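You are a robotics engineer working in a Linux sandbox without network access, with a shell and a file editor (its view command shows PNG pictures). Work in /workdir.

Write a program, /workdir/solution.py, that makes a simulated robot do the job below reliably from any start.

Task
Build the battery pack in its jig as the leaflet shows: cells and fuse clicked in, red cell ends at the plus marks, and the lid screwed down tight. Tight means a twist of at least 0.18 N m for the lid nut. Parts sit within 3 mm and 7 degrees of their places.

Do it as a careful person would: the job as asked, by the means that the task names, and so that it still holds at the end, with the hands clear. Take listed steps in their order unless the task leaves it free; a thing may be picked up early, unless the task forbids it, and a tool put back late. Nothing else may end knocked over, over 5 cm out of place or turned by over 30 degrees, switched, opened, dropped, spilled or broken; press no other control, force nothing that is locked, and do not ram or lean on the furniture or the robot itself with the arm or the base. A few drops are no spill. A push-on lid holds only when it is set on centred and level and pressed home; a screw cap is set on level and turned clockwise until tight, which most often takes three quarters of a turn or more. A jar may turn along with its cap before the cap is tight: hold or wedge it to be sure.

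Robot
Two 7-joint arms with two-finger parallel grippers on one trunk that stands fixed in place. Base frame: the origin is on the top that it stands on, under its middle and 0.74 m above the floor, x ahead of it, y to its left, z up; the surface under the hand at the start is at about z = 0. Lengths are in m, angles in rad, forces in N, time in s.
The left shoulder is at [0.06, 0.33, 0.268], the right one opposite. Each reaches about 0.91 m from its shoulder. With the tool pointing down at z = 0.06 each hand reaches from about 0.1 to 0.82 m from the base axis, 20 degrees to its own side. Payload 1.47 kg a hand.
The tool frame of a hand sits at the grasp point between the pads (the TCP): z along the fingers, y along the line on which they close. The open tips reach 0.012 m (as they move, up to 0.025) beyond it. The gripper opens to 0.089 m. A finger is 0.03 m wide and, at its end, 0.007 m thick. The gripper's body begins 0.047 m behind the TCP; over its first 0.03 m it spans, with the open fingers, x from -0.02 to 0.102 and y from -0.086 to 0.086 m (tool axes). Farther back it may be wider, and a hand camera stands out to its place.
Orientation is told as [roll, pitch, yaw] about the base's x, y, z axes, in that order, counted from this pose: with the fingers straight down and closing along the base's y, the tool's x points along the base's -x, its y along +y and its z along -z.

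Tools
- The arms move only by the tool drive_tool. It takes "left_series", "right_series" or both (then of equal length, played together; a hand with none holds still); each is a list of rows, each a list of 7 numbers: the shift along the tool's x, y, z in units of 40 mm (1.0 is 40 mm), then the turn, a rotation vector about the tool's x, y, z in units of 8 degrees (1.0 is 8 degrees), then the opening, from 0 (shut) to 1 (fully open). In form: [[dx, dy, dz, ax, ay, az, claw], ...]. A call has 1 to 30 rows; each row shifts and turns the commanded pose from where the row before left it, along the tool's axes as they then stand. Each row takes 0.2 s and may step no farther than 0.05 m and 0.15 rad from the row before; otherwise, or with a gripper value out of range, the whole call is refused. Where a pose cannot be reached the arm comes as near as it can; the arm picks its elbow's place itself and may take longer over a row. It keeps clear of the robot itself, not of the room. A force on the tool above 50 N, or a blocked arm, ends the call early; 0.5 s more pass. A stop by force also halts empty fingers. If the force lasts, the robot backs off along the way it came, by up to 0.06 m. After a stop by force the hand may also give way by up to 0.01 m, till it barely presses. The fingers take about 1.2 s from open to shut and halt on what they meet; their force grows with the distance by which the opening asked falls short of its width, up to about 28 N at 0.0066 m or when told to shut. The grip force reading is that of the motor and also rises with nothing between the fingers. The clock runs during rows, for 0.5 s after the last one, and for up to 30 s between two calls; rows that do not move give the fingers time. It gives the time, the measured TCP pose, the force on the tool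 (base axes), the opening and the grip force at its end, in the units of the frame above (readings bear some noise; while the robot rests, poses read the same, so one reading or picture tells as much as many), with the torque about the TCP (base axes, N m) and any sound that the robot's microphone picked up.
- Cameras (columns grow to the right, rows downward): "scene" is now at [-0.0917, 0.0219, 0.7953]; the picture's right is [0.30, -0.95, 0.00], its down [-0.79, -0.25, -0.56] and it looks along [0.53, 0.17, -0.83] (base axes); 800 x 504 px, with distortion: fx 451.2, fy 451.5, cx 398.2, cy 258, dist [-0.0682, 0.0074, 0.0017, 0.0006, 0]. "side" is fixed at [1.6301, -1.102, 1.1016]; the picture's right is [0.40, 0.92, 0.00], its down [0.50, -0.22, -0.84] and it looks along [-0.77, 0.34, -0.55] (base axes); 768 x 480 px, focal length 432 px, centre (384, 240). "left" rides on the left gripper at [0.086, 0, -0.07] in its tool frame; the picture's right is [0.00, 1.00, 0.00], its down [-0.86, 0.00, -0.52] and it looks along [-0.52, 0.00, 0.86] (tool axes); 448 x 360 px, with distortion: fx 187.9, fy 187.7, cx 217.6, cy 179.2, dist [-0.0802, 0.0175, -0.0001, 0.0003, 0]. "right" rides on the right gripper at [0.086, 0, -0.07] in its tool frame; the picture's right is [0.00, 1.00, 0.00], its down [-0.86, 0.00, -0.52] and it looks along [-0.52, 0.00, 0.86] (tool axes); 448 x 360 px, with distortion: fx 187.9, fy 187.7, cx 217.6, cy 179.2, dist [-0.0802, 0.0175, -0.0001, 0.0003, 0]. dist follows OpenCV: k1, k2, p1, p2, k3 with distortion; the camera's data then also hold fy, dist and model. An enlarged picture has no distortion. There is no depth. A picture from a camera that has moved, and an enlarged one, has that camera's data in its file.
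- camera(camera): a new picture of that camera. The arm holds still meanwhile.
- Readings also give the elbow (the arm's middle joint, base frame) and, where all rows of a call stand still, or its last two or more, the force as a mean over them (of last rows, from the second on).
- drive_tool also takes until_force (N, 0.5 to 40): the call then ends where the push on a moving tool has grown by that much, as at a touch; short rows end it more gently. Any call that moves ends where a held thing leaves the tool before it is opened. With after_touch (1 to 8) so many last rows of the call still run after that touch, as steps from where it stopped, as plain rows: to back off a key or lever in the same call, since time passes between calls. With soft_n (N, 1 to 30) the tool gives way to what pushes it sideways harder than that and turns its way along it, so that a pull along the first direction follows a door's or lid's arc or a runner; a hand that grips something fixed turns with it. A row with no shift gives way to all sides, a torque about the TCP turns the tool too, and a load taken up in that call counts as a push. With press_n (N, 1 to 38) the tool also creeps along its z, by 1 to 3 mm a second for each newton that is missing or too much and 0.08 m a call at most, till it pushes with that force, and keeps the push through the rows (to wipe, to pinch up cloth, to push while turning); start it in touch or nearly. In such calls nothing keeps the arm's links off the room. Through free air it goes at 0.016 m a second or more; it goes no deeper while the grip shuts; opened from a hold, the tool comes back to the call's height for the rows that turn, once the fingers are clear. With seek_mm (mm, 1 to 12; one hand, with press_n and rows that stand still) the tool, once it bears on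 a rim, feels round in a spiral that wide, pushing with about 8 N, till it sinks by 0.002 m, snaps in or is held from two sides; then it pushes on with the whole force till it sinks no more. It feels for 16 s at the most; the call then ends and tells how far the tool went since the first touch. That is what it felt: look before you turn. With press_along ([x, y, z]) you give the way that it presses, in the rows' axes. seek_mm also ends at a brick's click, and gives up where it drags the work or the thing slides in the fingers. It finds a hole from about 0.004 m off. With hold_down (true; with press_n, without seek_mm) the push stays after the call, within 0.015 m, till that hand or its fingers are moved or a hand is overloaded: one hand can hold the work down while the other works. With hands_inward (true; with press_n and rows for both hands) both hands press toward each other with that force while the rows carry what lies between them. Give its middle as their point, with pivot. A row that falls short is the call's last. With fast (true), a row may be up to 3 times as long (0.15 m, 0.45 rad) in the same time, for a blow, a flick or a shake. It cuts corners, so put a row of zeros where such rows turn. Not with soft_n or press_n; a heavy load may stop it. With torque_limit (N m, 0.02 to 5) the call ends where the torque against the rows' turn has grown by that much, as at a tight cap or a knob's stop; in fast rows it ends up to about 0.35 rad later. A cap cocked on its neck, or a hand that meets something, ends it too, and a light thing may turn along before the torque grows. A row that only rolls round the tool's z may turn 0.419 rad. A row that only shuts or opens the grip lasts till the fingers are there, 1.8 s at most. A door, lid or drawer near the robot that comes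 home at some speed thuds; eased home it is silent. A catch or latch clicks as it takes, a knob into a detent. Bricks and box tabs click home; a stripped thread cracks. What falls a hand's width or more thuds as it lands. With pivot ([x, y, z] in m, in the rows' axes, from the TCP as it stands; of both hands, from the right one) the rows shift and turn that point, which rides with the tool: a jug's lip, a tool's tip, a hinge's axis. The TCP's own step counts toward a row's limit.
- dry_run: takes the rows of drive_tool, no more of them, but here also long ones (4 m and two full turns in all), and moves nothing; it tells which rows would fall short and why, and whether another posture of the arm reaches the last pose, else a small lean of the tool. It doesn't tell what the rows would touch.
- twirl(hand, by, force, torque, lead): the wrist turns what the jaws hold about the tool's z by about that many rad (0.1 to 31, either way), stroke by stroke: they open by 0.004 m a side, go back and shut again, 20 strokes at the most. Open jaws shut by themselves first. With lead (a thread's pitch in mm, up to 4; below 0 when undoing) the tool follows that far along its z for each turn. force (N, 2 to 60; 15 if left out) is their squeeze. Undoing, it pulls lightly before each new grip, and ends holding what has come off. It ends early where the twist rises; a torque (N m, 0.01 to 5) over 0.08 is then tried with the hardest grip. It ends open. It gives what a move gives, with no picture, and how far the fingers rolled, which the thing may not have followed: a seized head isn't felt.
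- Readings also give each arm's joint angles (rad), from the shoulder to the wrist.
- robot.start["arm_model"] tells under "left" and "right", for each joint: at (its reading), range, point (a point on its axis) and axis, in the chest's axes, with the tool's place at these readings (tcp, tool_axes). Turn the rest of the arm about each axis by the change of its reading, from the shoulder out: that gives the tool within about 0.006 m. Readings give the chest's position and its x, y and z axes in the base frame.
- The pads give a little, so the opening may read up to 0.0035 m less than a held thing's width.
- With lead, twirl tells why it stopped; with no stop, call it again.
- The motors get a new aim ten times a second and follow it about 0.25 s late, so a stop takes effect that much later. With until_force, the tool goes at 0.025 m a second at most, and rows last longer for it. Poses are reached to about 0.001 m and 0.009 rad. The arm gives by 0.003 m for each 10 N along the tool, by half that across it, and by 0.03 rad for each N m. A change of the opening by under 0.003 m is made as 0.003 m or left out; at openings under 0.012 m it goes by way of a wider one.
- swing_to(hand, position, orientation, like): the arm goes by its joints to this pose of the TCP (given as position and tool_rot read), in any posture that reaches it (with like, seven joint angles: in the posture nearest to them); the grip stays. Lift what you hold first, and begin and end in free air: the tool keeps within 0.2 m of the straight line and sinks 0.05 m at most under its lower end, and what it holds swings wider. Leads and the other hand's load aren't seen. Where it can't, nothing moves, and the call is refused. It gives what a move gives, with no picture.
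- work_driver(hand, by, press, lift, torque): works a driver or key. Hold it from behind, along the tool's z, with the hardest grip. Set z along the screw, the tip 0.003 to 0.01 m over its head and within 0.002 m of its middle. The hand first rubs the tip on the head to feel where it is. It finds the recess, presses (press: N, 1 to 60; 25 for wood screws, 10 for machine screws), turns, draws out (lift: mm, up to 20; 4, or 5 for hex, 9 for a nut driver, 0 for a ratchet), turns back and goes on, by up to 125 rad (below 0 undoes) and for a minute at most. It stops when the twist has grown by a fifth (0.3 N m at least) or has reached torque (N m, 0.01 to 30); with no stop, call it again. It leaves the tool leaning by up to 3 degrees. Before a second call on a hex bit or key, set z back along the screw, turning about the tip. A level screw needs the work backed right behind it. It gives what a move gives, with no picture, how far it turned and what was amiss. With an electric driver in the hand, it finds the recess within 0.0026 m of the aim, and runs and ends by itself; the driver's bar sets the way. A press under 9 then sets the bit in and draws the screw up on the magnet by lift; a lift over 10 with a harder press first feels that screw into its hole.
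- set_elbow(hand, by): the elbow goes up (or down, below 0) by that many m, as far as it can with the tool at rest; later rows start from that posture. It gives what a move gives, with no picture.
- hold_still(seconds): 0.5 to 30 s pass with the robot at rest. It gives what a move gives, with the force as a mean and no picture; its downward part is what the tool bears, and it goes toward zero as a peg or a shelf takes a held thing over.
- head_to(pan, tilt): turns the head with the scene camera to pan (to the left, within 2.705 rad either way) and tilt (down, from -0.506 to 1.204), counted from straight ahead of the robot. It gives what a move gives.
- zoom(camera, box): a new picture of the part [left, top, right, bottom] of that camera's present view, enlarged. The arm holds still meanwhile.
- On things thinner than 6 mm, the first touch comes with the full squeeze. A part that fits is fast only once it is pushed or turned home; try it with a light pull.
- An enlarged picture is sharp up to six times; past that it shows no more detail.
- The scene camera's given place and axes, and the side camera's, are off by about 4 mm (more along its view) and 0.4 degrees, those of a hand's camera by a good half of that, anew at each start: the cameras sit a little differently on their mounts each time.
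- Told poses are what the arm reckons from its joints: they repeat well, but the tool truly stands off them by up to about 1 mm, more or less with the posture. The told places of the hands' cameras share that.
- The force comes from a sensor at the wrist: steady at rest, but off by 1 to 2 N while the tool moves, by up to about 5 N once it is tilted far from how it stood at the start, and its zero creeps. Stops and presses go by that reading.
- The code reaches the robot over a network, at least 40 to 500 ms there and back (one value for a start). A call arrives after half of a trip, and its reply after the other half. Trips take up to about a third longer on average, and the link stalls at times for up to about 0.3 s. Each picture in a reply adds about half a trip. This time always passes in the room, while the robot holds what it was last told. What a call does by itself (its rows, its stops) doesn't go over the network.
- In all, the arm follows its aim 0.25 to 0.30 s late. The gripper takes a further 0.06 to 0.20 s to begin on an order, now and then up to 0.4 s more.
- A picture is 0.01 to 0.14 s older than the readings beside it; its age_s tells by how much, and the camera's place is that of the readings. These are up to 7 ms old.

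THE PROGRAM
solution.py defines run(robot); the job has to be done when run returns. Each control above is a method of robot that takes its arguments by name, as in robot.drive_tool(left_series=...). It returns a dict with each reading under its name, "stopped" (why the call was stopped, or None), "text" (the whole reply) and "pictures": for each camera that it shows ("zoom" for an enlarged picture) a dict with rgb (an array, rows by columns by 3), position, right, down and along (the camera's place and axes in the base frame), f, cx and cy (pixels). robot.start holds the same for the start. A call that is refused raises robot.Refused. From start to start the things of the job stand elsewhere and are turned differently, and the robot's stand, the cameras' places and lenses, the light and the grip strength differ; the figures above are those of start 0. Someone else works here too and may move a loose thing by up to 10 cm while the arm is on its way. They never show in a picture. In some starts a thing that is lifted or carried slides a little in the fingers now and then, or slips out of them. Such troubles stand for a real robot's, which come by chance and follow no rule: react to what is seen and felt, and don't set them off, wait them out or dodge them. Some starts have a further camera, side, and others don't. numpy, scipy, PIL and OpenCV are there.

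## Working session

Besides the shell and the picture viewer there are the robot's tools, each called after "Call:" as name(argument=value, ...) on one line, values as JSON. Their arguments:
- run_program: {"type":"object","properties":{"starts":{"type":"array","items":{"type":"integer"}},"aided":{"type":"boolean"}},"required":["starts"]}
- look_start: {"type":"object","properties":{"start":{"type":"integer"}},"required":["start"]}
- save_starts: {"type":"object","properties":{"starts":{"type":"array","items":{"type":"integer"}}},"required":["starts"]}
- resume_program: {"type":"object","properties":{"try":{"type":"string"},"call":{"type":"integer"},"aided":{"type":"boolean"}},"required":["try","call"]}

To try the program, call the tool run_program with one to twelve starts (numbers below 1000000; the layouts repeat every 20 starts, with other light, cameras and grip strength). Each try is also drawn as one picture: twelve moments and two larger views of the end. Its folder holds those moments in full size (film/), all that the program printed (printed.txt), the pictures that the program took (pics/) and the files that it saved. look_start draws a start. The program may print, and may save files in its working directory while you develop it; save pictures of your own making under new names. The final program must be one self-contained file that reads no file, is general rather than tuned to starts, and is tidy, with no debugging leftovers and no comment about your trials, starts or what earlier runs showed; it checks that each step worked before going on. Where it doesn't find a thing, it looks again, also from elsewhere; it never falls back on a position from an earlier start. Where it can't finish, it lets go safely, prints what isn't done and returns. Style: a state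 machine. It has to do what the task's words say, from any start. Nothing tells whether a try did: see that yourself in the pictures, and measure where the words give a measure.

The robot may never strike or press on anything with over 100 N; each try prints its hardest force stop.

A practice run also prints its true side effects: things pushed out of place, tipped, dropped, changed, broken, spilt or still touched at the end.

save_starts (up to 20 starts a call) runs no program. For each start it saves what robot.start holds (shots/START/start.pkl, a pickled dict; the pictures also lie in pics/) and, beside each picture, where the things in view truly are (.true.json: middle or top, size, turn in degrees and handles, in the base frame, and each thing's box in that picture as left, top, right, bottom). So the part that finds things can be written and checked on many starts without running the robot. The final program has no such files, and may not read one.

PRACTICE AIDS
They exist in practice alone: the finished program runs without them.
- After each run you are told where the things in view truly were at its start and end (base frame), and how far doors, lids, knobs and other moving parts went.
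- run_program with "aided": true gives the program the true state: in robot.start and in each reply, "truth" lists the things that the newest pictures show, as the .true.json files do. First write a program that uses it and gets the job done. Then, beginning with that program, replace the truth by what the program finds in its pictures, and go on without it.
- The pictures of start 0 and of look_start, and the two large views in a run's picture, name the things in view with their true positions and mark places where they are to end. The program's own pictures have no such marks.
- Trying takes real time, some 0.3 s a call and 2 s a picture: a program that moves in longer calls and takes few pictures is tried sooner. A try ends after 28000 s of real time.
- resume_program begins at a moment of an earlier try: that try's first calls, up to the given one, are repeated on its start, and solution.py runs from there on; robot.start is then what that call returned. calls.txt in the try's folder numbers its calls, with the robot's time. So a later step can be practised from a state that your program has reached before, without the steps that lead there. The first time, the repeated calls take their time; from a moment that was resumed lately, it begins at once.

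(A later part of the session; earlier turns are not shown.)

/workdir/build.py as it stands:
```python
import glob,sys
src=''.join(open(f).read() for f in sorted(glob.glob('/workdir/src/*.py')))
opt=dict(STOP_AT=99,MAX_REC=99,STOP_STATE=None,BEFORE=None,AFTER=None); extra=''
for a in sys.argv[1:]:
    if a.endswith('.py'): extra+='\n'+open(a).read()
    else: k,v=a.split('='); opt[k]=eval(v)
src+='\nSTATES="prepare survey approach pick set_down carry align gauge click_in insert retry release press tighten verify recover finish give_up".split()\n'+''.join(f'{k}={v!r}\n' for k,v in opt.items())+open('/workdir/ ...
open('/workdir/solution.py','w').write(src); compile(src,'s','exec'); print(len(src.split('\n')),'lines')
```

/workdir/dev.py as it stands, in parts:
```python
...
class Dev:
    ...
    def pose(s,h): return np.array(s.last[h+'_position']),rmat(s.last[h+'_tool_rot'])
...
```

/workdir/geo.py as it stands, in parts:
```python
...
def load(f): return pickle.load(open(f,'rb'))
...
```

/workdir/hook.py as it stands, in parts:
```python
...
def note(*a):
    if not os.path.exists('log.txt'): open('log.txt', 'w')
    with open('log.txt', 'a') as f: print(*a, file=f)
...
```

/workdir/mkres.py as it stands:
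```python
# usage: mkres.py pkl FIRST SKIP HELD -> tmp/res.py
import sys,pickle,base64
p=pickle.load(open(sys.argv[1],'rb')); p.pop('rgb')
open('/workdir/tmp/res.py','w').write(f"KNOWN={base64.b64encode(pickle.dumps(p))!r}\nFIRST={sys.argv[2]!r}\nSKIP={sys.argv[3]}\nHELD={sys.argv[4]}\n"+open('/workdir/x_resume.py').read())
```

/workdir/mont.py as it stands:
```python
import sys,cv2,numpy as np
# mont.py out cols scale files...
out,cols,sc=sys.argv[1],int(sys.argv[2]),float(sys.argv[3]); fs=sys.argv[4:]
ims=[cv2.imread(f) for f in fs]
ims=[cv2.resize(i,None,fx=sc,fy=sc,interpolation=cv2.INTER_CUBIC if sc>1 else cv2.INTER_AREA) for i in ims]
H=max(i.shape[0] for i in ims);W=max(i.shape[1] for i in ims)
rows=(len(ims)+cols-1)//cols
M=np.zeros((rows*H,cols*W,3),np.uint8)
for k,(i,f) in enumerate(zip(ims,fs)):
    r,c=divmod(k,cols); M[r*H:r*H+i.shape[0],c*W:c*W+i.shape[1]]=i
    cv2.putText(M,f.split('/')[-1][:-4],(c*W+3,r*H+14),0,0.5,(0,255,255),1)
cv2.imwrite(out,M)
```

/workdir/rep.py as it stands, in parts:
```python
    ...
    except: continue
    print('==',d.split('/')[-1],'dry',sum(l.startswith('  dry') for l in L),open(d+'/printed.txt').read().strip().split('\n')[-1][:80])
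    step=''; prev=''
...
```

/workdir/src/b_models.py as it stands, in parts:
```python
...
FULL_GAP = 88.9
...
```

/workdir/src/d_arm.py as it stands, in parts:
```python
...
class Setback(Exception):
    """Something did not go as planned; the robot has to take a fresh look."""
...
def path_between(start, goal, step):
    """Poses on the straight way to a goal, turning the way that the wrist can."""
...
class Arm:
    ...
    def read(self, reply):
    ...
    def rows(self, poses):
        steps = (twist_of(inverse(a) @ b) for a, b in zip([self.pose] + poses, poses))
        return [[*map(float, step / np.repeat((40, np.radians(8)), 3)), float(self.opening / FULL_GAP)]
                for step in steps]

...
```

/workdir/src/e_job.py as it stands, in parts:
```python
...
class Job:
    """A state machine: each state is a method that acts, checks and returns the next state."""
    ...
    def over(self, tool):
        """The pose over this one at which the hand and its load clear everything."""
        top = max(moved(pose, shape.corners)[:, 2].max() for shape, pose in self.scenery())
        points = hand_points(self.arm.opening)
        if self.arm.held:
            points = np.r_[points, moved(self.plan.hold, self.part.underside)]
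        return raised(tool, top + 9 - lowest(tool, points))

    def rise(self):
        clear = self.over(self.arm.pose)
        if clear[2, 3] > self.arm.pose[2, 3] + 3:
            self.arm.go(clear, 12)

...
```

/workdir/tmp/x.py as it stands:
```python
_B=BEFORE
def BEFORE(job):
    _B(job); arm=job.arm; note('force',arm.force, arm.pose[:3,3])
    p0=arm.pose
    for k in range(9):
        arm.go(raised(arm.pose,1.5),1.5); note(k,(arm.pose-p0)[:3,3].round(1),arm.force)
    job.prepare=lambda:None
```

Call:
run_program(starts=[8,10,12,16,18])

```text
start 8: the program ran to its end; ended at 1526 s after 807 calls; force stops 0; side effects: none; picture: runs/029_start8/film.png
truly, at the start (base frame, m): protection board middle [0.232, 0.105, 0.023], turned 180.0 degrees; output module middle [0.213, 0.185, 0.019], turned -180.0 degrees; battery case lid middle [0.487, 0.3, 0.031], turned -180.0 degrees; pack cell middle [0.747, 0.334, 0.017], turned -90.0 degrees; pack cell middle [0.747, 0.297, 0.017], turned 90.0 degrees; pack cell middle [0.747, 0.26, 0.017], turned 90.0 degrees; pack cell middle [0.747, 0.223, 0.017], turned -90.0 degrees; pack cell middle [0.747, 0.186, 0.017], turned 90.0 degrees; pack cell middle [0.747, 0.149, 0.017], turned -90.0 degrees; pack cell middle [0.747, 0.112, 0.017], turned -90.0 degrees; pack cell middle [0.747, 0.075, 0.017], turned 90.0 degrees; pack fuse middle [0.167, 0.105, 0.02], turned -180.0 degrees; lid nut middle [0.242, 0.33, 0.016], turned -180.0 degrees; lid nut middle [0.18, 0.33, 0.016], turned -180.0 degrees; lid nut middle [0.242, 0.265, 0.016], turned -180.0 degrees; lid nut middle [0.18, 0.265, 0.016], turned -180.0 degrees
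truly, at the end (base frame, m): protection board middle [0.348, 0.152, 0.024], turned -180.0 degrees; output module middle [0.302, 0.152, 0.023], turned 180.0 degrees; battery case lid middle [0.476, 0.152, 0.05], turned 180.0 degrees; pack cell middle [0.383, 0.152, 0.023], turned 180.0 degrees; pack cell middle [0.416, 0.152, 0.023], turned 180.0 degrees; pack cell middle [0.449, 0.152, 0.023], turned 180.0 degrees; pack cell middle [0.515, 0.152, 0.023], turned 179.0 degrees; pack cell middle [0.548, 0.152, 0.023], turned 180.0 degrees; pack cell middle [0.614, 0.152, 0.023], turned 180.0 degrees; pack cell middle [0.581, 0.152, 0.023], turned -180.0 degrees; pack cell middle [0.482, 0.152, 0.023], turned -180.0 degrees; pack fuse middle [0.32, 0.173, 0.024], turned 179.0 degrees; lid nut middle [0.652, 0.117, 0.045], turned -179.0 degrees; lid nut middle [0.3, 0.118, 0.045], turned 173.0 degrees; lid nut middle [0.3, 0.186, 0.045], turned -144.0 degrees; lid nut middle [0.652, 0.185, 0.045], turned -161.0 degrees
The pack is built.
clock 1525.7 calls 807 pictures 74

start 10: the program ran to its end; ended at 1329 s after 816 calls; force stops 0; side effects: none; picture: runs/029_start10/film.png
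truly, at the start (base frame, m): protection board middle [0.232, 0.105, 0.023], turned -180.0 degrees; output module middle [0.213, 0.185, 0.019], turned -180.0 degrees; battery case lid middle [0.487, 0.3, 0.031], turned -180.0 degrees; pack cell middle [0.747, 0.335, 0.017], turned -90.0 degrees; pack cell middle [0.747, 0.298, 0.017], turned 90.0 degrees; pack cell middle [0.747, 0.261, 0.017], turned 90.0 degrees; pack cell middle [0.747, 0.224, 0.017], turned -90.0 degrees; pack cell middle [0.747, 0.187, 0.017], turned 90.0 degrees; pack cell middle [0.747, 0.15, 0.017], turned -90.0 degrees; pack cell middle [0.747, 0.113, 0.017], turned -90.0 degrees; pack cell middle [0.747, 0.076, 0.017], turned 90.0 degrees; lid nut middle [0.242, 0.33, 0.016], turned -180.0 degrees; lid nut middle [0.18, 0.33, 0.016], turned -180.0 degrees; lid nut middle [0.242, 0.265, 0.016], turned -180.0 degrees; lid nut middle [0.18, 0.265, 0.016], turned -180.0 degrees; battery pack leaflet middle [0.49, -0.108, 0.133], turned -179.0 degrees
truly, at the end (base frame, m): protection board middle [0.349, 0.151, 0.024], turned -180.0 degrees; output module middle [0.302, 0.15, 0.023], turned -180.0 degrees; battery case lid middle [0.476, 0.151, 0.05], turned -180.0 degrees; pack cell middle [0.384, 0.15, 0.023], turned -180.0 degrees; pack cell middle [0.417, 0.15, 0.024], turned -180.0 degrees; pack cell middle [0.45, 0.151, 0.023], turned -180.0 degrees; pack cell middle [0.516, 0.151, 0.023], turned 180.0 degrees; pack cell middle [0.549, 0.151, 0.023], turned -180.0 degrees; pack cell middle [0.615, 0.151, 0.023], turned 180.0 degrees; pack cell middle [0.582, 0.151, 0.023], turned -180.0 degrees; pack cell middle [0.483, 0.151, 0.023], turned -180.0 degrees; pack fuse middle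 [0.319, 0.171, 0.024], turned 180.0 degrees; lid nut middle [0.653, 0.117, 0.045], turned 154.0 degrees; lid nut middle [0.301, 0.116, 0.045], turned 148.0 degrees; lid nut middle [0.301, 0.184, 0.045], turned -127.0 degrees; lid nut middle [0.653, 0.185, 0.045], turned -139.0 degrees
The pack is built.
clock 1328.9 calls 816 pictures 74

start 12: the program ran to its end; ended at 1468 s after 844 calls; force stops 0; side effects: none; picture: runs/029_start12/film.png
truly, at the start (base frame, m): protection board middle [0.232, 0.105, 0.023], turned 180.0 degrees; output module middle [0.213, 0.185, 0.019], turned -180.0 degrees; battery case lid middle [0.487, 0.3, 0.031], turned -180.0 degrees; pack cell middle [0.747, 0.334, 0.017], turned -90.0 degrees; pack cell middle [0.747, 0.297, 0.017], turned 90.0 degrees; pack cell middle [0.747, 0.26, 0.017], turned 90.0 degrees; pack cell middle [0.747, 0.223, 0.017], turned -90.0 degrees; pack cell middle [0.747, 0.186, 0.017], turned 90.0 degrees; pack cell middle [0.747, 0.149, 0.017], turned -90.0 degrees; pack cell middle [0.747, 0.112, 0.017], turned -90.0 degrees; pack cell middle [0.747, 0.075, 0.017], turned 90.0 degrees; pack fuse middle [0.167, 0.105, 0.02], turned -180.0 degrees; lid nut middle [0.242, 0.33, 0.016], turned -180.0 degrees; lid nut middle [0.18, 0.33, 0.016], turned -180.0 degrees; lid nut middle [0.242, 0.265, 0.016], turned -180.0 degrees; lid nut middle [0.18, 0.265, 0.016], turned -180.0 degrees
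truly, at the end (base frame, m): protection board middle [0.349, 0.151, 0.024], turned -180.0 degrees; output module middle [0.303, 0.151, 0.023], turned -180.0 degrees; battery case lid middle [0.477, 0.151, 0.05], turned 180.0 degrees; pack cell middle [0.384, 0.151, 0.023], turned 180.0 degrees; pack cell middle [0.417, 0.151, 0.023], turned -180.0 degrees; pack cell middle [0.45, 0.151, 0.023], turned -180.0 degrees; pack cell middle [0.516, 0.151, 0.023], turned 180.0 degrees; pack cell middle [0.582, 0.151, 0.023], turned 180.0 degrees; pack cell middle [0.615, 0.151, 0.023], turned -180.0 degrees; pack cell middle [0.549, 0.151, 0.023], turned 180.0 degrees; pack cell middle [0.483, 0.151, 0.023], turned -180.0 degrees; pack fuse middle [0.32, 0.172, 0.024], turned 179.0 degrees; lid nut middle [0.653, 0.117, 0.045], turned -170.0 degrees; lid nut middle [0.301, 0.117, 0.045], turned 159.0 degrees; lid nut middle [0.301, 0.185, 0.045], turned 127.0 degrees; lid nut middle [0.653, 0.185, 0.045], turned -171.0 degrees
The pack is built.
clock 1467.5 calls 844 pictures 74

start 16: the program ran to its end; ended at 1531 s after 926 calls; force stops 0; side effects: none; picture: runs/029_start16/film.png
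truly, at the start (base frame, m): protection board middle [0.232, 0.105, 0.023], turned 180.0 degrees; output module middle [0.213, 0.185, 0.019], turned -180.0 degrees; battery case lid middle [0.487, 0.3, 0.031], turned -180.0 degrees; pack cell middle [0.747, 0.334, 0.017], turned -90.0 degrees; pack cell middle [0.747, 0.297, 0.017], turned 90.0 degrees; pack cell middle [0.747, 0.26, 0.017], turned 90.0 degrees; pack cell middle [0.747, 0.223, 0.017], turned -90.0 degrees; pack cell middle [0.747, 0.186, 0.017], turned 90.0 degrees; pack cell middle [0.747, 0.149, 0.017], turned -90.0 degrees; pack cell middle [0.747, 0.112, 0.017], turned -90.0 degrees; pack cell middle [0.747, 0.075, 0.017], turned 90.0 degrees; lid nut middle [0.242, 0.33, 0.016], turned -180.0 degrees; lid nut middle [0.18, 0.33, 0.016], turned -180.0 degrees; lid nut middle [0.242, 0.265, 0.016], turned -180.0 degrees; lid nut middle [0.18, 0.265, 0.016], turned -180.0 degrees; battery pack leaflet middle [0.454, -0.1, 0.133], turned 176.0 degrees
truly, at the end (base frame, m): protection board middle [0.349, 0.151, 0.024], turned -180.0 degrees; output module middle [0.302, 0.151, 0.023], turned 180.0 degrees; battery case lid middle [0.477, 0.15, 0.05], turned -180.0 degrees; pack cell middle [0.384, 0.151, 0.023], turned 180.0 degrees; pack cell middle [0.417, 0.151, 0.024], turned 180.0 degrees; pack cell middle [0.45, 0.151, 0.023], turned -180.0 degrees; pack cell middle [0.516, 0.151, 0.023], turned 180.0 degrees; pack cell middle [0.549, 0.151, 0.023], turned -180.0 degrees; pack cell middle [0.615, 0.151, 0.024], turned -180.0 degrees; pack cell middle [0.582, 0.151, 0.023], turned -180.0 degrees; pack cell middle [0.483, 0.151, 0.024], turned 180.0 degrees; pack fuse middle [0.319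, 0.171, 0.024], turned -180.0 degrees; lid nut middle [0.653, 0.117, 0.045], turned 141.0 degrees; lid nut middle [0.301, 0.116, 0.045], turned 152.0 degrees; lid nut middle [0.301, 0.184, 0.045], turned -132.0 degrees; lid nut middle [0.653, 0.185, 0.045], turned -176.0 degrees
step 6: the part slipped out of the fingers
step 8: the part slipped out of the fingers
The pack is built.
clock 1530.8 calls 926 pictures 90

start 18: the program ran to its end; ended at 1617 s after 832 calls; force stops 0; side effects: none; picture: runs/029_start18/film.png
truly, at the start (base frame, m): protection board middle [0.232, 0.105, 0.023], turned -180.0 degrees; output module middle [0.213, 0.185, 0.019], turned -180.0 degrees; battery case lid middle [0.487, 0.3, 0.031], turned -180.0 degrees; pack cell middle [0.747, 0.335, 0.017], turned -90.0 degrees; pack cell middle [0.747, 0.298, 0.017], turned 90.0 degrees; pack cell middle [0.747, 0.261, 0.017], turned 90.0 degrees; pack cell middle [0.747, 0.224, 0.017], turned -90.0 degrees; pack cell middle [0.747, 0.187, 0.017], turned 90.0 degrees; pack cell middle [0.747, 0.15, 0.017], turned -90.0 degrees; pack cell middle [0.747, 0.113, 0.017], turned -90.0 degrees; pack cell middle [0.747, 0.076, 0.017], turned 90.0 degrees; pack fuse middle [0.167, 0.105, 0.02], turned -180.0 degrees; lid nut middle [0.242, 0.33, 0.016], turned -180.0 degrees; lid nut middle [0.18, 0.33, 0.016], turned -180.0 degrees; lid nut middle [0.242, 0.265, 0.016], turned -180.0 degrees; lid nut middle [0.18, 0.265, 0.016], turned -180.0 degrees
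truly, at the end (base frame, m): protection board middle [0.349, 0.151, 0.024], turned 180.0 degrees; output module middle [0.303, 0.151, 0.023], turned 180.0 degrees; battery case lid middle [0.476, 0.152, 0.05], turned 180.0 degrees; pack cell middle [0.384, 0.151, 0.023], turned 180.0 degrees; pack cell middle [0.417, 0.151, 0.023], turned -180.0 degrees; pack cell middle [0.45, 0.151, 0.023], turned 180.0 degrees; pack cell middle [0.516, 0.151, 0.023], turned 180.0 degrees; pack cell middle [0.582, 0.151, 0.023], turned 180.0 degrees; pack cell middle [0.615, 0.151, 0.023], turned 180.0 degrees; pack cell middle [0.549, 0.151, 0.023], turned 180.0 degrees; pack cell middle [0.483, 0.151, 0.024], turned -180.0 degrees; pack fuse middle [0.32, 0.172, 0.024], turned 180.0 degrees; lid nut middle [0.653, 0.117, 0.045], turned -179.0 degrees; lid nut middle [0.301, 0.117, 0.045], turned 119.0 degrees; lid nut middle [0.301, 0.185, 0.045], turned -139.0 degrees; lid nut middle [0.653, 0.185, 0.045], turned 174.0 degrees
The pack is built.
clock 1616.9 calls 832 pictures 74
```

```bash
cd /workdir && python3 rep.py 029; grep -h 'weighs\|pull' runs/029_start8/log.txt runs/029_start16/log.txt | awk '{printf "%s:%s ",substr($1,1,1),$2}'; echo; for d in runs/029*; do awk '/^\[/{s=$3} /^  insert|^  bore|^  picked|^  plan/{ if (s==10) print s, $0}' $d/log.txt | sed 's/  */ /g' | cut -c1-120| tail -4; done
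```

```text
== 029_start8 dry 0 clock 1525.7 calls 807 pictures 74
  nut retries 0
== 029_start10 dry 0 clock 1328.9 calls 816 pictures 74
  nut retries 0
== 029_start12 dry 0 clock 1467.5 calls 844 pictures 74
  nut retries 0
== 029_start16 dry 0 clock 1530.8 calls 926 pictures 90
  6 !! carry Setback('the part slipped out of the fingers') call 344 [659. 228. 84.]
  8 !! carry Setback('the part slipped out of the fingers') call 515 [621. 271. 83.]
  8 bore 11.3:0 10.1:-0 9.0:-0 8.0:0 7.5:2 7.0:5 6.5:7 4.8:9 3.4:9 1.2:6 1.0:11 0.7:12 0.4:15 0.4:20 -0.3:25 -0.6:28 -1.4:29 -1.4:31 -1.4:37 [ 0
  8 pressed -0.0 True
  9 held [ 1.4 -0.3 -2.7 14.2 -0. ] share 0.59
  nut retries 0
== 029_start18 dry 0 clock 1616.9 calls 832 pictures 74
  nut retries 0
w:-0.70 w:-0.90 w:-0.30 w:-0.50 w:-0.40 w:-0.80 w:-0.50 w:-0.40 w:-0.30 w:-0.10 w:-0.50 w:-1.50 w:-1.00 w:-0.90 w:-0.30 w:-0.80 w:-0.40 w:-0.40 w:-0.40 w:-0.90 w:-0.40 w:-0.40 w:-0.30 w:-0.80 w:-0.30 w:-0.20 w:-0.50 w:-0.20 w:0.10 w:-1.40 w:-0.40 w:-0.10 w:-0.30 w:-0.10 
10 plan to [320. 172. 13.] pinch 0 open 17 hold [-7.2 0. 13.8] z [ 0.17 0. -0.99] [ 0.17 0. -0.99]
10 picked [0.1 0.2 0.7] gap 5.1 q [ 1.8 -0.5 -0.8 3. -0.9 0.6 1.9]
10 bore -1.5:0 [0. 0.] True
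10 insert [0.1 0.2 6.1] [-2.2 -0.5 -1.5] True it sank and bears again, or is held from True
10 plan to [320. 170. 14.] pinch 0 open 17 hold [-7.2 -0. 13.8] z [ 0.17 -0. -0.99] [ 0.17 0. -0.99]
10 picked [-0. -0.3 0.8] gap 5.3 q [ 1.7 -0.5 -0.7 3. -0.9 0.6 1.8]
10 bore -0.7:2 [0. 0.] True
10 insert [ 0.8 -0.3 6.8] [-1.2 0. -0.7] True it sank and bears again, or is held from True
10 plan to [323. 171. 15.] pinch 0 open 17 hold [-7.2 0. 13.8] z [ 0.17 0. -0.99] [ 0.17 -0. -0.99]
10 picked [ 0.6 0.3 -0.1] gap 4.8 q [ 1.8 -0.5 -0.8 3. -0.9 0.6 1.9]
10 bore -1.2:1 [0. 0.] True
10 insert [ 0.1 -0.1 6.7] [-2.5 -0.1 -1.2] True it sank and bears again, or is held from True
10 plan to [321. 172. 13.] pinch 0 open 17 hold [-7.2 0. 13.8] z [ 0.17 -0. -0.99] [ 0.17 -0. -0.99]
10 picked [-0.3 -0.1 -0.1] gap 5.3 q [ 1.9 -0.5 -0.8 3. -1. 0.7 1.9]
10 bore -1.2:1 [0. 0.] True
10 insert [ 0. -0.2 5.8] [-2. 0.2 -1.2] True it sank and bears again, or is held from True
10 plan to [319. 171. 14.] pinch 0 open 17 hold [-7.2 -0. 13.8] z [ 0.17 -0. -0.99] [ 0.17 -0. -0.99]
10 picked [ 0. 0.5 -0.5] gap 4.8 q [ 1.8 -0.5 -0.7 3. -0.9 0.6 1.8]
10 bore -1.5:1 [0. 0.] True
10 insert [-0.4 -0.2 5.2] [ 0. -0.4 -1.5] True it sank and bears again, or is held from True
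```

```bash
cd /workdir && grep -H -i 'slipped\|slid ' runs/*/log.txt | sed 's/runs.//; s/log.txt//' | cut -c1-140; grep -H -i 'slip' runs/*/printed.txt | sed 's/runs.//; s/printed.txt//' | cut -c1-100;  grep -v '^  dry' runs/029_start16/log.txt | sed -n '/approach step 8/,/step 8 cell done/p' | cut -c1-150 | grep -v 'spot [245]\|spot 7'
```

```text
022_start2/:  !! pick Setback('the cell slipped out of the fingers') call 280 [742. 297.  83.]
022_start2/:  !! carry Setback('the lid slipped out of the fingers') call 542 [484. 232.  96.]
022_start3/:  slid [ -5.3   0.2   8.8 -17.2  -1.8] share 0.47
022_start4/:  !! carry Setback('the cell slipped out of the fingers') call 36 [709. 152.  83.]
022_start5/:  slid [ 2.300e+00  0.000e+00  6.000e-01 -1.767e+02 -1.000e-01] share 0.44
026_start3/:  slid [-3.9 -0.1 -3.8 94.8 -0.2] share 0.80
026_start5/:  !! pick Setback('the part slipped out of the fingers') call 88 [746. 115.  53.]
026_start5/:  slid [ 2.2 -0.1 -1.9 36.   2.9] share 0.74
026_start5/:  slid [-0.7  0.  -0.3 37.1  0.1] share 0.56
026_start5/:  slid [-0.2  0.1  0.1 -0.9 -0. ] share 0.32
027_start14/:  !! carry Setback('the part slipped out of the fingers') call 144 [670. 173.  82.]
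027_start8/:  slid [ 1.2 -0.3 -1.  24.3  0.1] share 0.37
029_start16/:  !! carry Setback('the part slipped out of the fingers') call 344 [659. 228.  84.]
029_start16/:  !! carry Setback('the part slipped out of the fingers') call 515 [621. 271.  83.]
022_start2/:step 7: the cell slipped out of the fingers
022_start2/:step 12: the lid slipped out of the fingers
022_start4/:step 1: the cell slipped out of the fingers
026_start5/:step 2: the part slipped out of the fingers
027_start14/:step 3: the part slipped out of the fingers
029_start16/:step 6: the part slipped out of the fingers
029_start16/:step 8: the part slipped out of the fingers
[approach step 8 t=579 call 499]
  plan to [386. 151.  24.] pinch 0 open 30 hold [ 0.  -0.  -6.8] z [-0.  0. -1.] [ 0. -0. -1.]
  spot 3 score 0.98 share 0.78 at [748.4 335.1  19.1] [-0. -0. -0.]
  plan to [386. 151.  24.] pinch 0 open 30 hold [-0.   0.  -6.8] z [-0.  0. -1.] [ 0.  0. -1.]
  picked [ 0.1 -0.  -0.8] gap 18.5 q [-0.   1.   0.   1.1 -0.   1.1  0. ]
  weighs -0.30
  !! carry Setback('the part slipped out of the fingers') call 515 [621. 271.  83.]
[recover step 8 t=600 call 515]
[survey step 8 t=604 call 518]
  spot 3 score 0.90 share 0.64 at [681.5 290.6  28.4] [ -2.  16. -18.]
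[approach step 8 t=620 call 532]
  plan to [386. 151.  24.] pinch 0 open 30 hold [ 0.   0.  -6.8] z [-0.  0. -1.] [-0.   -0.27 -0.96]
  spot 3 score 0.85 share 0.34 at [682.1 290.4  20.2] [ -0.   0. -18.]
  spot 3 score 0.82 share 0.76 at [681.6 290.5  27.6] [ -6.  18. -17.]
  plan to [386. 151.  24.] pinch 0 open 30 hold [-0.   0.  -4.8] z [-0.  0. -1.] [-0.   -0.29 -0.96]
  picked [ 0.  -0.1  0.9] gap 18.5 q [ 0.2  0.7 -0.1  1.5  0.1  0.9 -0.3]
  weighs -0.20
  held [-0.4  0.1 -0.3 -5.3  0.8] share 0.81
  case [ 0.4 -0.6 -0.7 -3. ] share 0.72
  gauge 2.8:0.1 1.6:0.3 1.7:0.4 0.6:0.1 -0.2:0.2 -0.2:0.2 -1.3:0.1 -2.4:-0.0 -2.4:0.7 -2.4:2.6
  bore 11.3:0 10.1:-0 9.0:-0 8.0:0 7.5:2 7.0:5 6.5:7 4.8:9 3.4:9 1.2:6 1.0:11 0.7:12 0.4:15 0.4:20 -0.3:25 -0.6:28 -1.4:29 -1.4:31 -1.4:37 [ 0.1 -0.4]
  bore 2.4:0 2.3:2 2.1:5 0.5:6 [0.5 0.2] True
  pressed -0.0 True
  stands [ 0.1  0.4 -0.5] share 0.73
step 8 cell done
```

```bash
cd /workdir && cat > x_drop.py <<'E'
# dev: let go of the part on its way, to practise the recovery
_carry = Job.carry
def _dropping(self):
    todo = DROPS.get(self.done + 1)
    if not todo: return _carry(self)
    share = todo.pop(0); arm = self.arm; self.rise()
    path = [max(p, self.over(p), key=lambda one: one[2, 3]) for p in path_between(arm.pose, self.over(self.home), 28)]
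    k = max(1, int(round(share * len(path)))); rows = arm.rows(path[:k + 1] + path[min(k, len(path) - 1):][:1])
    arm.opening = arm.gap + 6
    for r in rows[k - 1:]: r[6] = float(arm.opening / FULL_GAP)
    arm.read(self.robot.drive_tool(left_series=rows[-30:])); arm.held = None; self.setbacks = self.stopovers = 0
    note('  !! DROP', share, arm.pose[:3, 3].round(0))
    raise Setback('dropped on purpose')
Job.carry = _dropping
E
grep 'approach step \(9\|1[0-6]\)' runs/029_start10/log.txt; ls runs/029_start10/out/*verify.pkl | tr '\n' ' '
python3 mkres.py runs/029_start10/out/037_s8_verify.pkl approach 1 0; echo 'DROPS={9:[0.4,0.75],11:[0.3]}' > tmp/x.py; python3 build.py MAX_REC=9 STOP_AT=11 tmp/res.py tmp/x.py x_drop.py
```

```text
[approach step 9 t=572 call 524]
[approach step 10 t=609 call 556]
[approach step 11 t=654 call 580]
[approach step 12 t=684 call 609]
[approach step 13 t=712 call 633]
[approach step 14 t=863 call 676]
[approach step 15 t=1015 call 724]
[approach step 16 t=1170 call 764]
runs/029_start10/out/009_s1_verify.pkl runs/029_start10/out/013_s2_verify.pkl runs/029_start10/out/017_s3_verify.pkl runs/029_start10/out/021_s4_verify.pkl runs/029_start10/out/025_s5_verify.pkl runs/029_start10/out/029_s6_verify.pkl runs/029_start10/out/033_s7_verify.pkl runs/029_start10/out/037_s8_verify.pkl runs/029_start10/out/041_s9_verify.pkl runs/029_start10/out/045_s10_verify.pkl runs/029_start10/out/049_s11_verify.pkl runs/029_start10/out/053_s12_verify.pkl runs/029_start10/out/058_s13_verify.pkl runs/029_start10/out/063_s14_verify.pkl runs/029_start10/out/068_s15_verify.pkl runs/029_start10/out/073_s16_verify.pkl 1475 lines
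```

Call:
resume_program(try="029_start10", call=524)

```text
start 10: the program ran to its end; ended at 1197 s after 325 calls; force stops 0; side effects: none; picture: runs/030_start10/film.png
truly, at the start (base frame, m): protection board middle [0.232, 0.105, 0.023], turned -180.0 degrees; output module middle [0.213, 0.185, 0.019], turned -180.0 degrees; battery case lid middle [0.487, 0.3, 0.031], turned -180.0 degrees; pack cell middle [0.747, 0.335, 0.017], turned -90.0 degrees; pack cell middle [0.747, 0.298, 0.017], turned 90.0 degrees; pack cell middle [0.747, 0.261, 0.017], turned 90.0 degrees; pack cell middle [0.747, 0.224, 0.017], turned -90.0 degrees; pack cell middle [0.747, 0.187, 0.017], turned 90.0 degrees; pack cell middle [0.747, 0.15, 0.017], turned -90.0 degrees; pack cell middle [0.747, 0.113, 0.017], turned -90.0 degrees; pack cell middle [0.747, 0.076, 0.017], turned 90.0 degrees; lid nut middle [0.242, 0.33, 0.016], turned -180.0 degrees; lid nut middle [0.18, 0.33, 0.016], turned -180.0 degrees; lid nut middle [0.242, 0.265, 0.016], turned -180.0 degrees; lid nut middle [0.18, 0.265, 0.016], turned -180.0 degrees; battery pack leaflet middle [0.49, -0.108, 0.133], turned -179.0 degrees
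truly, at the end (base frame, m): protection board middle [0.326, 0.139, 0.034], turned -180.0 degrees; output module middle [0.235, 0.187, 0.019], turned -180.0 degrees; battery case lid middle [0.508, 0.304, 0.031], turned -180.0 degrees; pack cell middle [0.385, 0.152, 0.029], turned -180.0 degrees; pack cell middle [0.418, 0.152, 0.029], turned -179.0 degrees; pack cell middle [0.451, 0.153, 0.028], turned -180.0 degrees; pack cell middle [0.517, 0.153, 0.027], turned 180.0 degrees; pack cell middle [0.55, 0.153, 0.026], turned -180.0 degrees; pack cell middle [0.616, 0.153, 0.024], turned 180.0 degrees; pack cell middle [0.583, 0.153, 0.025], turned -180.0 degrees; pack cell middle [0.484, 0.153, 0.027], turned -180.0 degrees; pack fuse middle [0.189, 0.107, 0.02], turned -180.0 degrees; lid nut middle [0.263, 0.332, 0.016], turned -180.0 degrees; lid nut middle [0.201, 0.332, 0.016], turned -180.0 degrees; lid nut middle [0.263, 0.267, 0.016], turned -180.0 degrees; lid nut middle [0.201, 0.267, 0.016], turned -180.0 degrees
step 9: dropped on purpose
step 9: dropped on purpose
step 9: the fingers met something over the protection board
step 9: the fingers met something over the protection board
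step 9: the fingers met something over the protection board
step 9: the case is not where it was
step 9: the fingers met something over the protection board
step 9: no protection board is in sight
step 9: the fingers met something over the protection board
step 9: the fingers met something over the protection board
Not done: protection board, fuse, output module, lid, nut, nut, nut, nut
clock 1197.2 calls 325 pictures 73
```

```bash
cd /workdir && grep -v '^  dry\|spot [247]' runs/030_start10/log.txt | cut -c1-150 | head -70; ls runs/030_start10/out/*approach.jpg | xargs -n1 basename | tr '\n' ' '; python3 mont.py tmp/m.png 3 1.0 $(ls runs/030_start10/out/*approach.jpg | sed -n 3,11p)
```

```text
[approach step 9 t=0 call 1]
  plan to [349. 151.  16.] pinch 0 open 34 hold [ 0. -0.  8.] z [-0.  0. -1.] [-0.  0. -1.]
  spot 5 score 0.81 share 0.65 at [231.6 105.7  14.7] [ 0. -0.  0.]
  plan to [349. 151.  16.] pinch 0 open 34 hold [0. 0. 8.] z [-0.  0. -1.] [-0.  0. -1.]
  picked [ 0.1 -0.5 -1.2] gap 21.9 q [ 0.2 -0.3  0.9  2.9  0.5  0.5  0.6]
  weighs -0.40
  !! DROP 0.4 [303. 133.  88.]
[recover step 9 t=594 call 20]
[survey step 9 t=598 call 23]
  spot 3 score 0.61 share 0.46 at [476.6 152.1   8.6] [-0.  0. -0.]
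  spot 3 score 0.52 share 0.33 at [476.5 151.4   8.3] [-0.  0.  0.]
  spot 3 score 0.48 share 0.40 at [509.6 152.    8.5] [-0.  0. -0.]
  spot 3 score 0.42 share 0.46 at [476.6 152.1   8.6] [-0.  0. -0.]
  spot 3 score 0.41 share 0.46 at [476.6 152.1   8.6] [-0.  0. -0.]
  spot 5 score 0.78 share 0.59 at [266.9 120.4   8.3] [ 0. -0.  1.]
[approach step 9 t=614 call 37]
  plan to [349. 152.  17.] pinch 0 open 34 hold [0. 0. 8.] z [-0.  0. -1.] [-0.  0. -1.]
  spot 5 score 0.72 share 0.78 at [267.3 119.1   7.6] [ 0. -0.  1.]
  plan to [349. 152.  17.] pinch 0 open 34 hold [0. 0. 8.] z [-0.  0. -1.] [-0.  0. -1.]
  picked [-0.   0.5 -0.1] gap 21.9 q [ 0.9 -0.2 -0.1  2.9 -0.1  0.4  0.8]
  weighs 0.00
  !! DROP 0.75 [348. 153.  87.]
[recover step 9 t=667 call 58]
[survey step 9 t=671 call 61]
  spot 3 score 0.60 share 0.45 at [476.5 152.1   8.4] [-0.  0.  0.]
  spot 3 score 0.46 share 0.45 at [476.5 152.1   8.3] [-0.  0.  0.]
  spot 3 score 0.42 share 0.39 at [509.5 152.1   8.3] [-0.  0.  0.]
  spot 3 score 0.39 share 0.21 at [521.5 161.9   8. ] [  0.   0. 180.]
  spot 3 score 0.38 share 0.39 at [443.5 152.1   8.4] [-0. -0.  0.]
  spot 5 score 0.77 share 0.42 at [322.4 138.8  16.3] [-0.  0.  1.]
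  spot 5 score 0.64 share 0.38 at [321.7 138.6  14.9] [-0.  0.  0.]
[approach step 9 t=686 call 75]
  plan to [349. 152.  16.] pinch 0 open 34 hold [-4.  0.  8.] z [ 0. -0. -1.] [ 0.  0. -1.]
  spot 5 score 0.69 share 0.83 at [322.7 137.9  18.9] [-5. 12.  1.]
  plan to [349. 152.  16.] pinch 0 open 34 hold [-2.6  0.   7.7] z [ 0.   -0.08 -1.  ] [ 0.21  0.   -0.98]
  !! pick Setback('the fingers met something over the protection board') call 86 [326. 140.  55.]
[recover step 9 t=729 call 86]
[survey step 9 t=734 call 89]
  spot 3 score 0.67 share 0.41 at [476.6 152.2   8. ] [0. 0. 0.]
  spot 3 score 0.51 share 0.40 at [476.6 151.9   7.4] [-0.  0.  0.]
  spot 3 score 0.48 share 0.37 at [476.6 152.7   8.1] [-0.  0.  0.]
  spot 3 score 0.44 share 0.35 at [509.6 152.1   7.9] [0. 0. 0.]
  spot 3 score 0.43 share 0.40 at [476.6 151.8   7.8] [0. 0. 0.]
  spot 5 score 0.56 share 0.50 at [322.5 138.6  19.2] [-5. 15.  1.]
  spot 5 score 0.48 share 0.50 at [322.5 138.6  19.2] [-5. 15.  1.]
  spot 5 score 0.39 share 0.50 at [322.5 138.6  19.2] [-5. 15.  1.]
  spot 5 score 0.33 share 0.25 at [323.6 141.4  23.6] [0. 0. 1.]
[approach step 9 t=748 call 103]
  plan to [349. 152.  16.] pinch 0 open 34 hold [-3.   0.   7.6] z [ 0.   -0.08 -1.  ] [ 0.25  0.   -0.97]
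  spot 5 score 0.76 share 0.75 at [322.9 137.8  19.1] [-5. 12.  1.]
  plan to [349. 152.  16.] pinch 0 open 34 hold [-2.6  0.   7.7] z [ 0.   -0.09 -1.  ] [ 0.22  0.   -0.98]
  !! pick Setback('the fingers met something over the protection board') call 120 [325. 141.  56.]
[recover step 9 t=797 call 120]
[survey step 9 t=802 call 123]
  spot 3 score 0.65 share 0.47 at [476.6 152.    9.3] [ 0. -0.  0.]
  spot 3 score 0.46 share 0.40 at [509.6 152.1   9.3] [0. 0. 0.]
  spot 3 score 0.46 share 0.47 at [476.6 151.9   9.3] [-0.  0.  0.]
  spot 3 score 0.41 share 0.48 at [476.6 152.1   9.1] [0. 0. 0.]
  spot 3 score 0.41 share 0.47 at [476.6 152.2   9. ] [-0. -0.  0.]
  spot 5 score 0.76 share 0.36 at [322.7 139.5  17.5] [-0.  0. -0.]
  spot 5 score 0.70 share 0.36 at [322.7 139.5  17.5] [-0.  0. -0.]
  spot 5 score 0.45 share 0.32 at [320.5 139.7  14.8] [ 0. -0. -4.]
[approach step 9 t=815 call 137]
  plan to [349. 152.  17.] pinch 0 open 34 hold [-4.  0.  8.] z [-0. -0. -1.] [ 0.  0. -1.]
  spot 5 score 0.72 share 0.66 at [323.3 138.   19.3] [-5. 14.  1.]
  plan to [349. 152.  17.] pinch 0 open 34 hold [-2.8  0.   7.7] z [ 0.   -0.08 -1.  ] [ 0.23  0.   -0.97]
  !! pick Setback('the fingers met something over the protection board') call 154 [326. 140.  56.]
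[recover step 9 t=863 call 154]
[survey step 9 t=868 call 157]
  spot 3 score 0.68 share 0.45 at [476.5 152.5   8.8] [-0.  0.  0.]
000_s9_approach.jpg 001_s9_approach.jpg 008_s9_approach.jpg 009_s9_approach.jpg 016_s9_approach.jpg 017_s9_approach.jpg 024_s9_approach.jpg 025_s9_approach.jpg 032_s9_approach.jpg 033_s9_approach.jpg 040_s9_approach.jpg 041_s9_approach.jpg 049_s9_approach.jpg 050_s9_approach.jpg 063_s9_approach.jpg 064_s9_approach.jpg 071_s9_approach.jpg 072_s9_approach.jpg 
```

View /workdir/tmp/m.png

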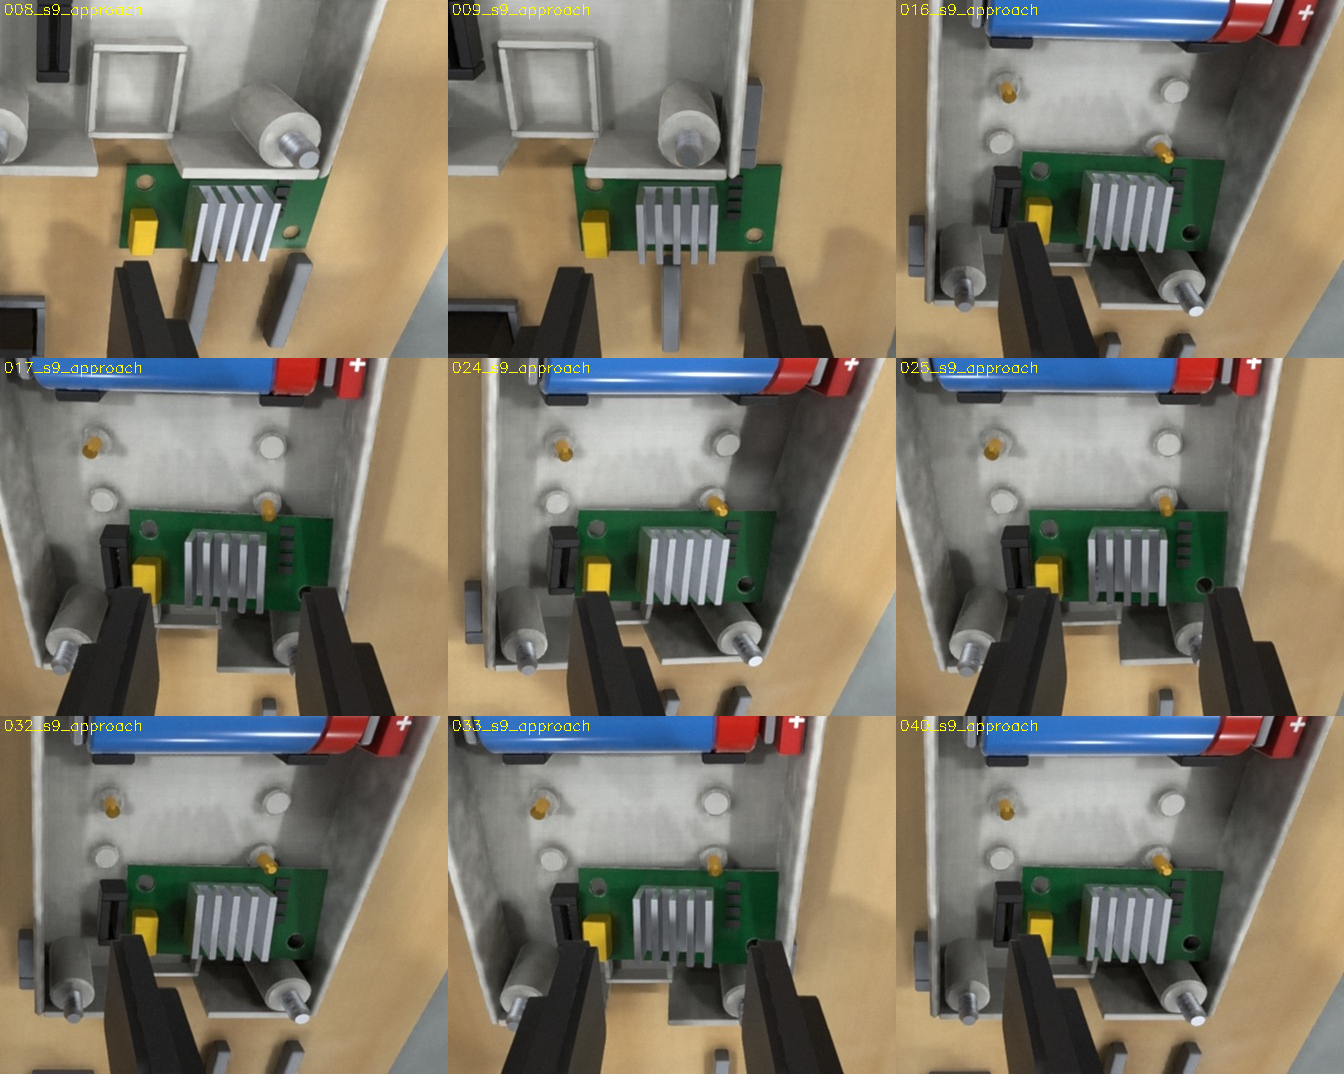

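```bash
cd /workdir && grep -v '^  dry\|spot [2347]' runs/030_start10/log.txt | cut -c1-150 | sed -n '44,100p'; python3 - <<'E'
import glob,pickle
for f in sorted(glob.glob('/workdir/runs/030_start10/out/*.pkl'))[38:]:
    p=pickle.load(open(f,'rb')); print(f[-20:-4],p['case'][:3,3].round(1),p['tool'][:3,3].round(0),p['tool'][:3,2].round(2),end=' | ') if 'approach' in f else 0
E
python3 mont.py tmp/m.png 3 1.0 $(ls runs/030_start10/out/04[1-35-7]*.jpg runs/030_start10/out/05[04]*.jpg runs/030_start10/out/063*.jpg)
```

```text
  plan to [349. 152.  17.] pinch 0 open 34 hold [-4.  0.  8.] z [-0. -0. -1.] [ 0.  0. -1.]
  spot 5 score 0.72 share 0.66 at [323.3 138.   19.3] [-5. 14.  1.]
  plan to [349. 152.  17.] pinch 0 open 34 hold [-2.8  0.   7.7] z [ 0.   -0.08 -1.  ] [ 0.23  0.   -0.97]
  !! pick Setback('the fingers met something over the protection board') call 154 [326. 140.  56.]
[recover step 9 t=863 call 154]
[survey step 9 t=868 call 157]
  spot 5 score 0.71 share 0.34 at [322.8 139.1  17.5] [-0.  0. -0.]
  spot 5 score 0.59 share 0.34 at [322.  138.3  15.1] [-0.  0.  1.]
  spot 5 score 0.48 share 0.33 at [321.8 138.5  15.5] [-0.  0. -0.]
  spot 5 score 0.40 share 0.22 at [322.5 127.4  16.3] [-0.  0.  2.]
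  spot 5 score 0.37 share 0.34 at [322.9 139.2  17.7] [-0.  0. -1.]
[approach step 9 t=882 call 171]
  plan to [348. 152.  17.] pinch 0 open 34 hold [-4.  0.  8.] z [-0. -0. -1.] [ 0.  0. -1.]
  spot 5 score 0.70 share 0.70 at [323.2 137.9  19.6] [-5. 12.  1.]
  plan to [348. 152.  17.] pinch 0 open 34 hold [-2.5  0.   7.7] z [ 0.   -0.09 -1.  ] [ 0.21  0.   -0.98]
  picked [ 0.3  0.6 -3.4] gap 21.9 q [ 1.  -0.2 -0.5  2.8  0.   0.4  0.6]
  weighs -3.90
  held [-2.1 -0.4  0.6 -5.  -1.6] share 0.37
  slid [ -3.   -0.5   1.3 146.8  -2.2] share 0.37
  case [ 1.2  1.5  0.3 -2.4] share 0.18
  !! align Setback('the case is not where it was') call 194 [344. 152.  65.]
[recover step 9 t=936 call 194]
[survey step 9 t=953 call 209]
  spot 5 score 0.73 share 0.32 at [322.8 139.2  23.2] [-0.  0.  1.]
  spot 5 score 0.62 share 0.31 at [322.8 139.1  23.2] [-0.  0.  1.]
  spot 5 score 0.41 share 0.13 at [319.3 140.2  27.6] [ -0.  -0. -12.]
  spot 5 score 0.40 share 0.28 at [324.3 140.1  27. ] [0. 0. 3.]
[approach step 9 t=968 call 223]
  plan to [349. 153.  20.] pinch 0 open 34 hold [-4.  0.  8.] z [ 0. -0. -1.] [ 0.  0. -1.]
  spot 5 score 0.74 share 0.51 at [324.1 139.2  24.8] [-0.  0. -0.]
  plan to [349. 153.  20.] pinch 0 open 34 hold [-4.  0.  8.] z [-0. -0. -1.] [ 0.  0. -1.]
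  !! pick Setback('the fingers met something over the protection board') call 240 [328. 139.  62.]
[recover step 9 t=1016 call 240]
[survey step 9 t=1020 call 243]
  spot 5 score 0.38 share 0.28 at [323.  138.2  22.9] [-0.  0.  1.]
  spot 5 score 0.30 share 0.18 at [322.8 137.3  20.5] [-0. -0.  1.]
  spot 5 score 0.26 share 0.22 at [321.5 137.   20.7] [-0.  0. -1.]
  spot 5 score 0.19 share 0.19 at [324.5 135.7  16.6] [-0. -0.  1.]
[approach step 9 t=1034 call 257]
  !! approach Setback('no protection board is in sight') call 257 [171. 185. 194.]
[recover step 9 t=1034 call 257]
[survey step 9 t=1034 call 257]
  spot 5 score 0.81 share 0.37 at [323.  140.2  24.5] [-0.  0. -0.]
  spot 5 score 0.66 share 0.38 at [323.1 140.2  24.6] [-0.  0. -1.]
  spot 5 score 0.49 share 0.35 at [324.1 140.2  27.8] [-0.  0. -1.]
  spot 5 score 0.46 share 0.51 at [323.  140.   27.4] [-2. 16.  0.]
[approach step 9 t=1079 call 271]
  plan to [349. 153.  21.] pinch 0 open 34 hold [-4. -0.  8.] z [-0. -0. -1.] [ 0.  0. -1.]
  spot 5 score 0.70 share 0.54 at [324.7 139.7  25.9] [-0.  0. -0.]
  spot 5 score 0.69 share 0.54 at [324.5 139.6  25.6] [-0.  0. -0.]
  spot 5 score 0.63 share 0.52 at [325.  139.7  26.3] [-0. -0. -0.]
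  spot 5 score 0.52 share 0.47 at [324.6 139.7  25.7] [  0.   0. 180.]
  plan to [349. 153.  21.] pinch 0 open 34 hold [-0. -0.  8.] z [-0. -0. -1.] [ 0.  0. -1.]
  !! pick Setback('the fingers met something over the protection board') call 288 [324. 139.  67.]
[recover step 9 t=1126 call 288]
[survey step 9 t=1131 call 291]
  spot 5 score 0.66 share 0.34 at [322.6 138.9  23.3] [-0.  0.  0.]
/040_s9_approach [476.5 152.5   8.8] [327. 194.  78.] [ 0.  0. -1.] | /041_s9_approach [476.5 152.5   8.8] [326. 139.  79.] [-0. -0. -1.] | /049_s9_approach [477.  153.4  11.6] [327. 195.  82.] [ 0. -0. -1.] | /050_s9_approach [477.  153.4  11.6] [326. 138.  81.] [-0.  0. -1.] | /063_s9_approach [476.7 153.9  13.1] [327. 195.  83.] [-0. -0. -1.] | /064_s9_approach [476.7 153.9  13.1] [327. 140.  83.] [-0.  0. -1.] | /071_s9_approach [476.8 153.9  11.9] [326. 194.  82.] [ 0. -0. -1.] | /072_s9_approach [476.8 153.9  11.9] [326. 138.  81.] [-0.  0. -1.] | 
```

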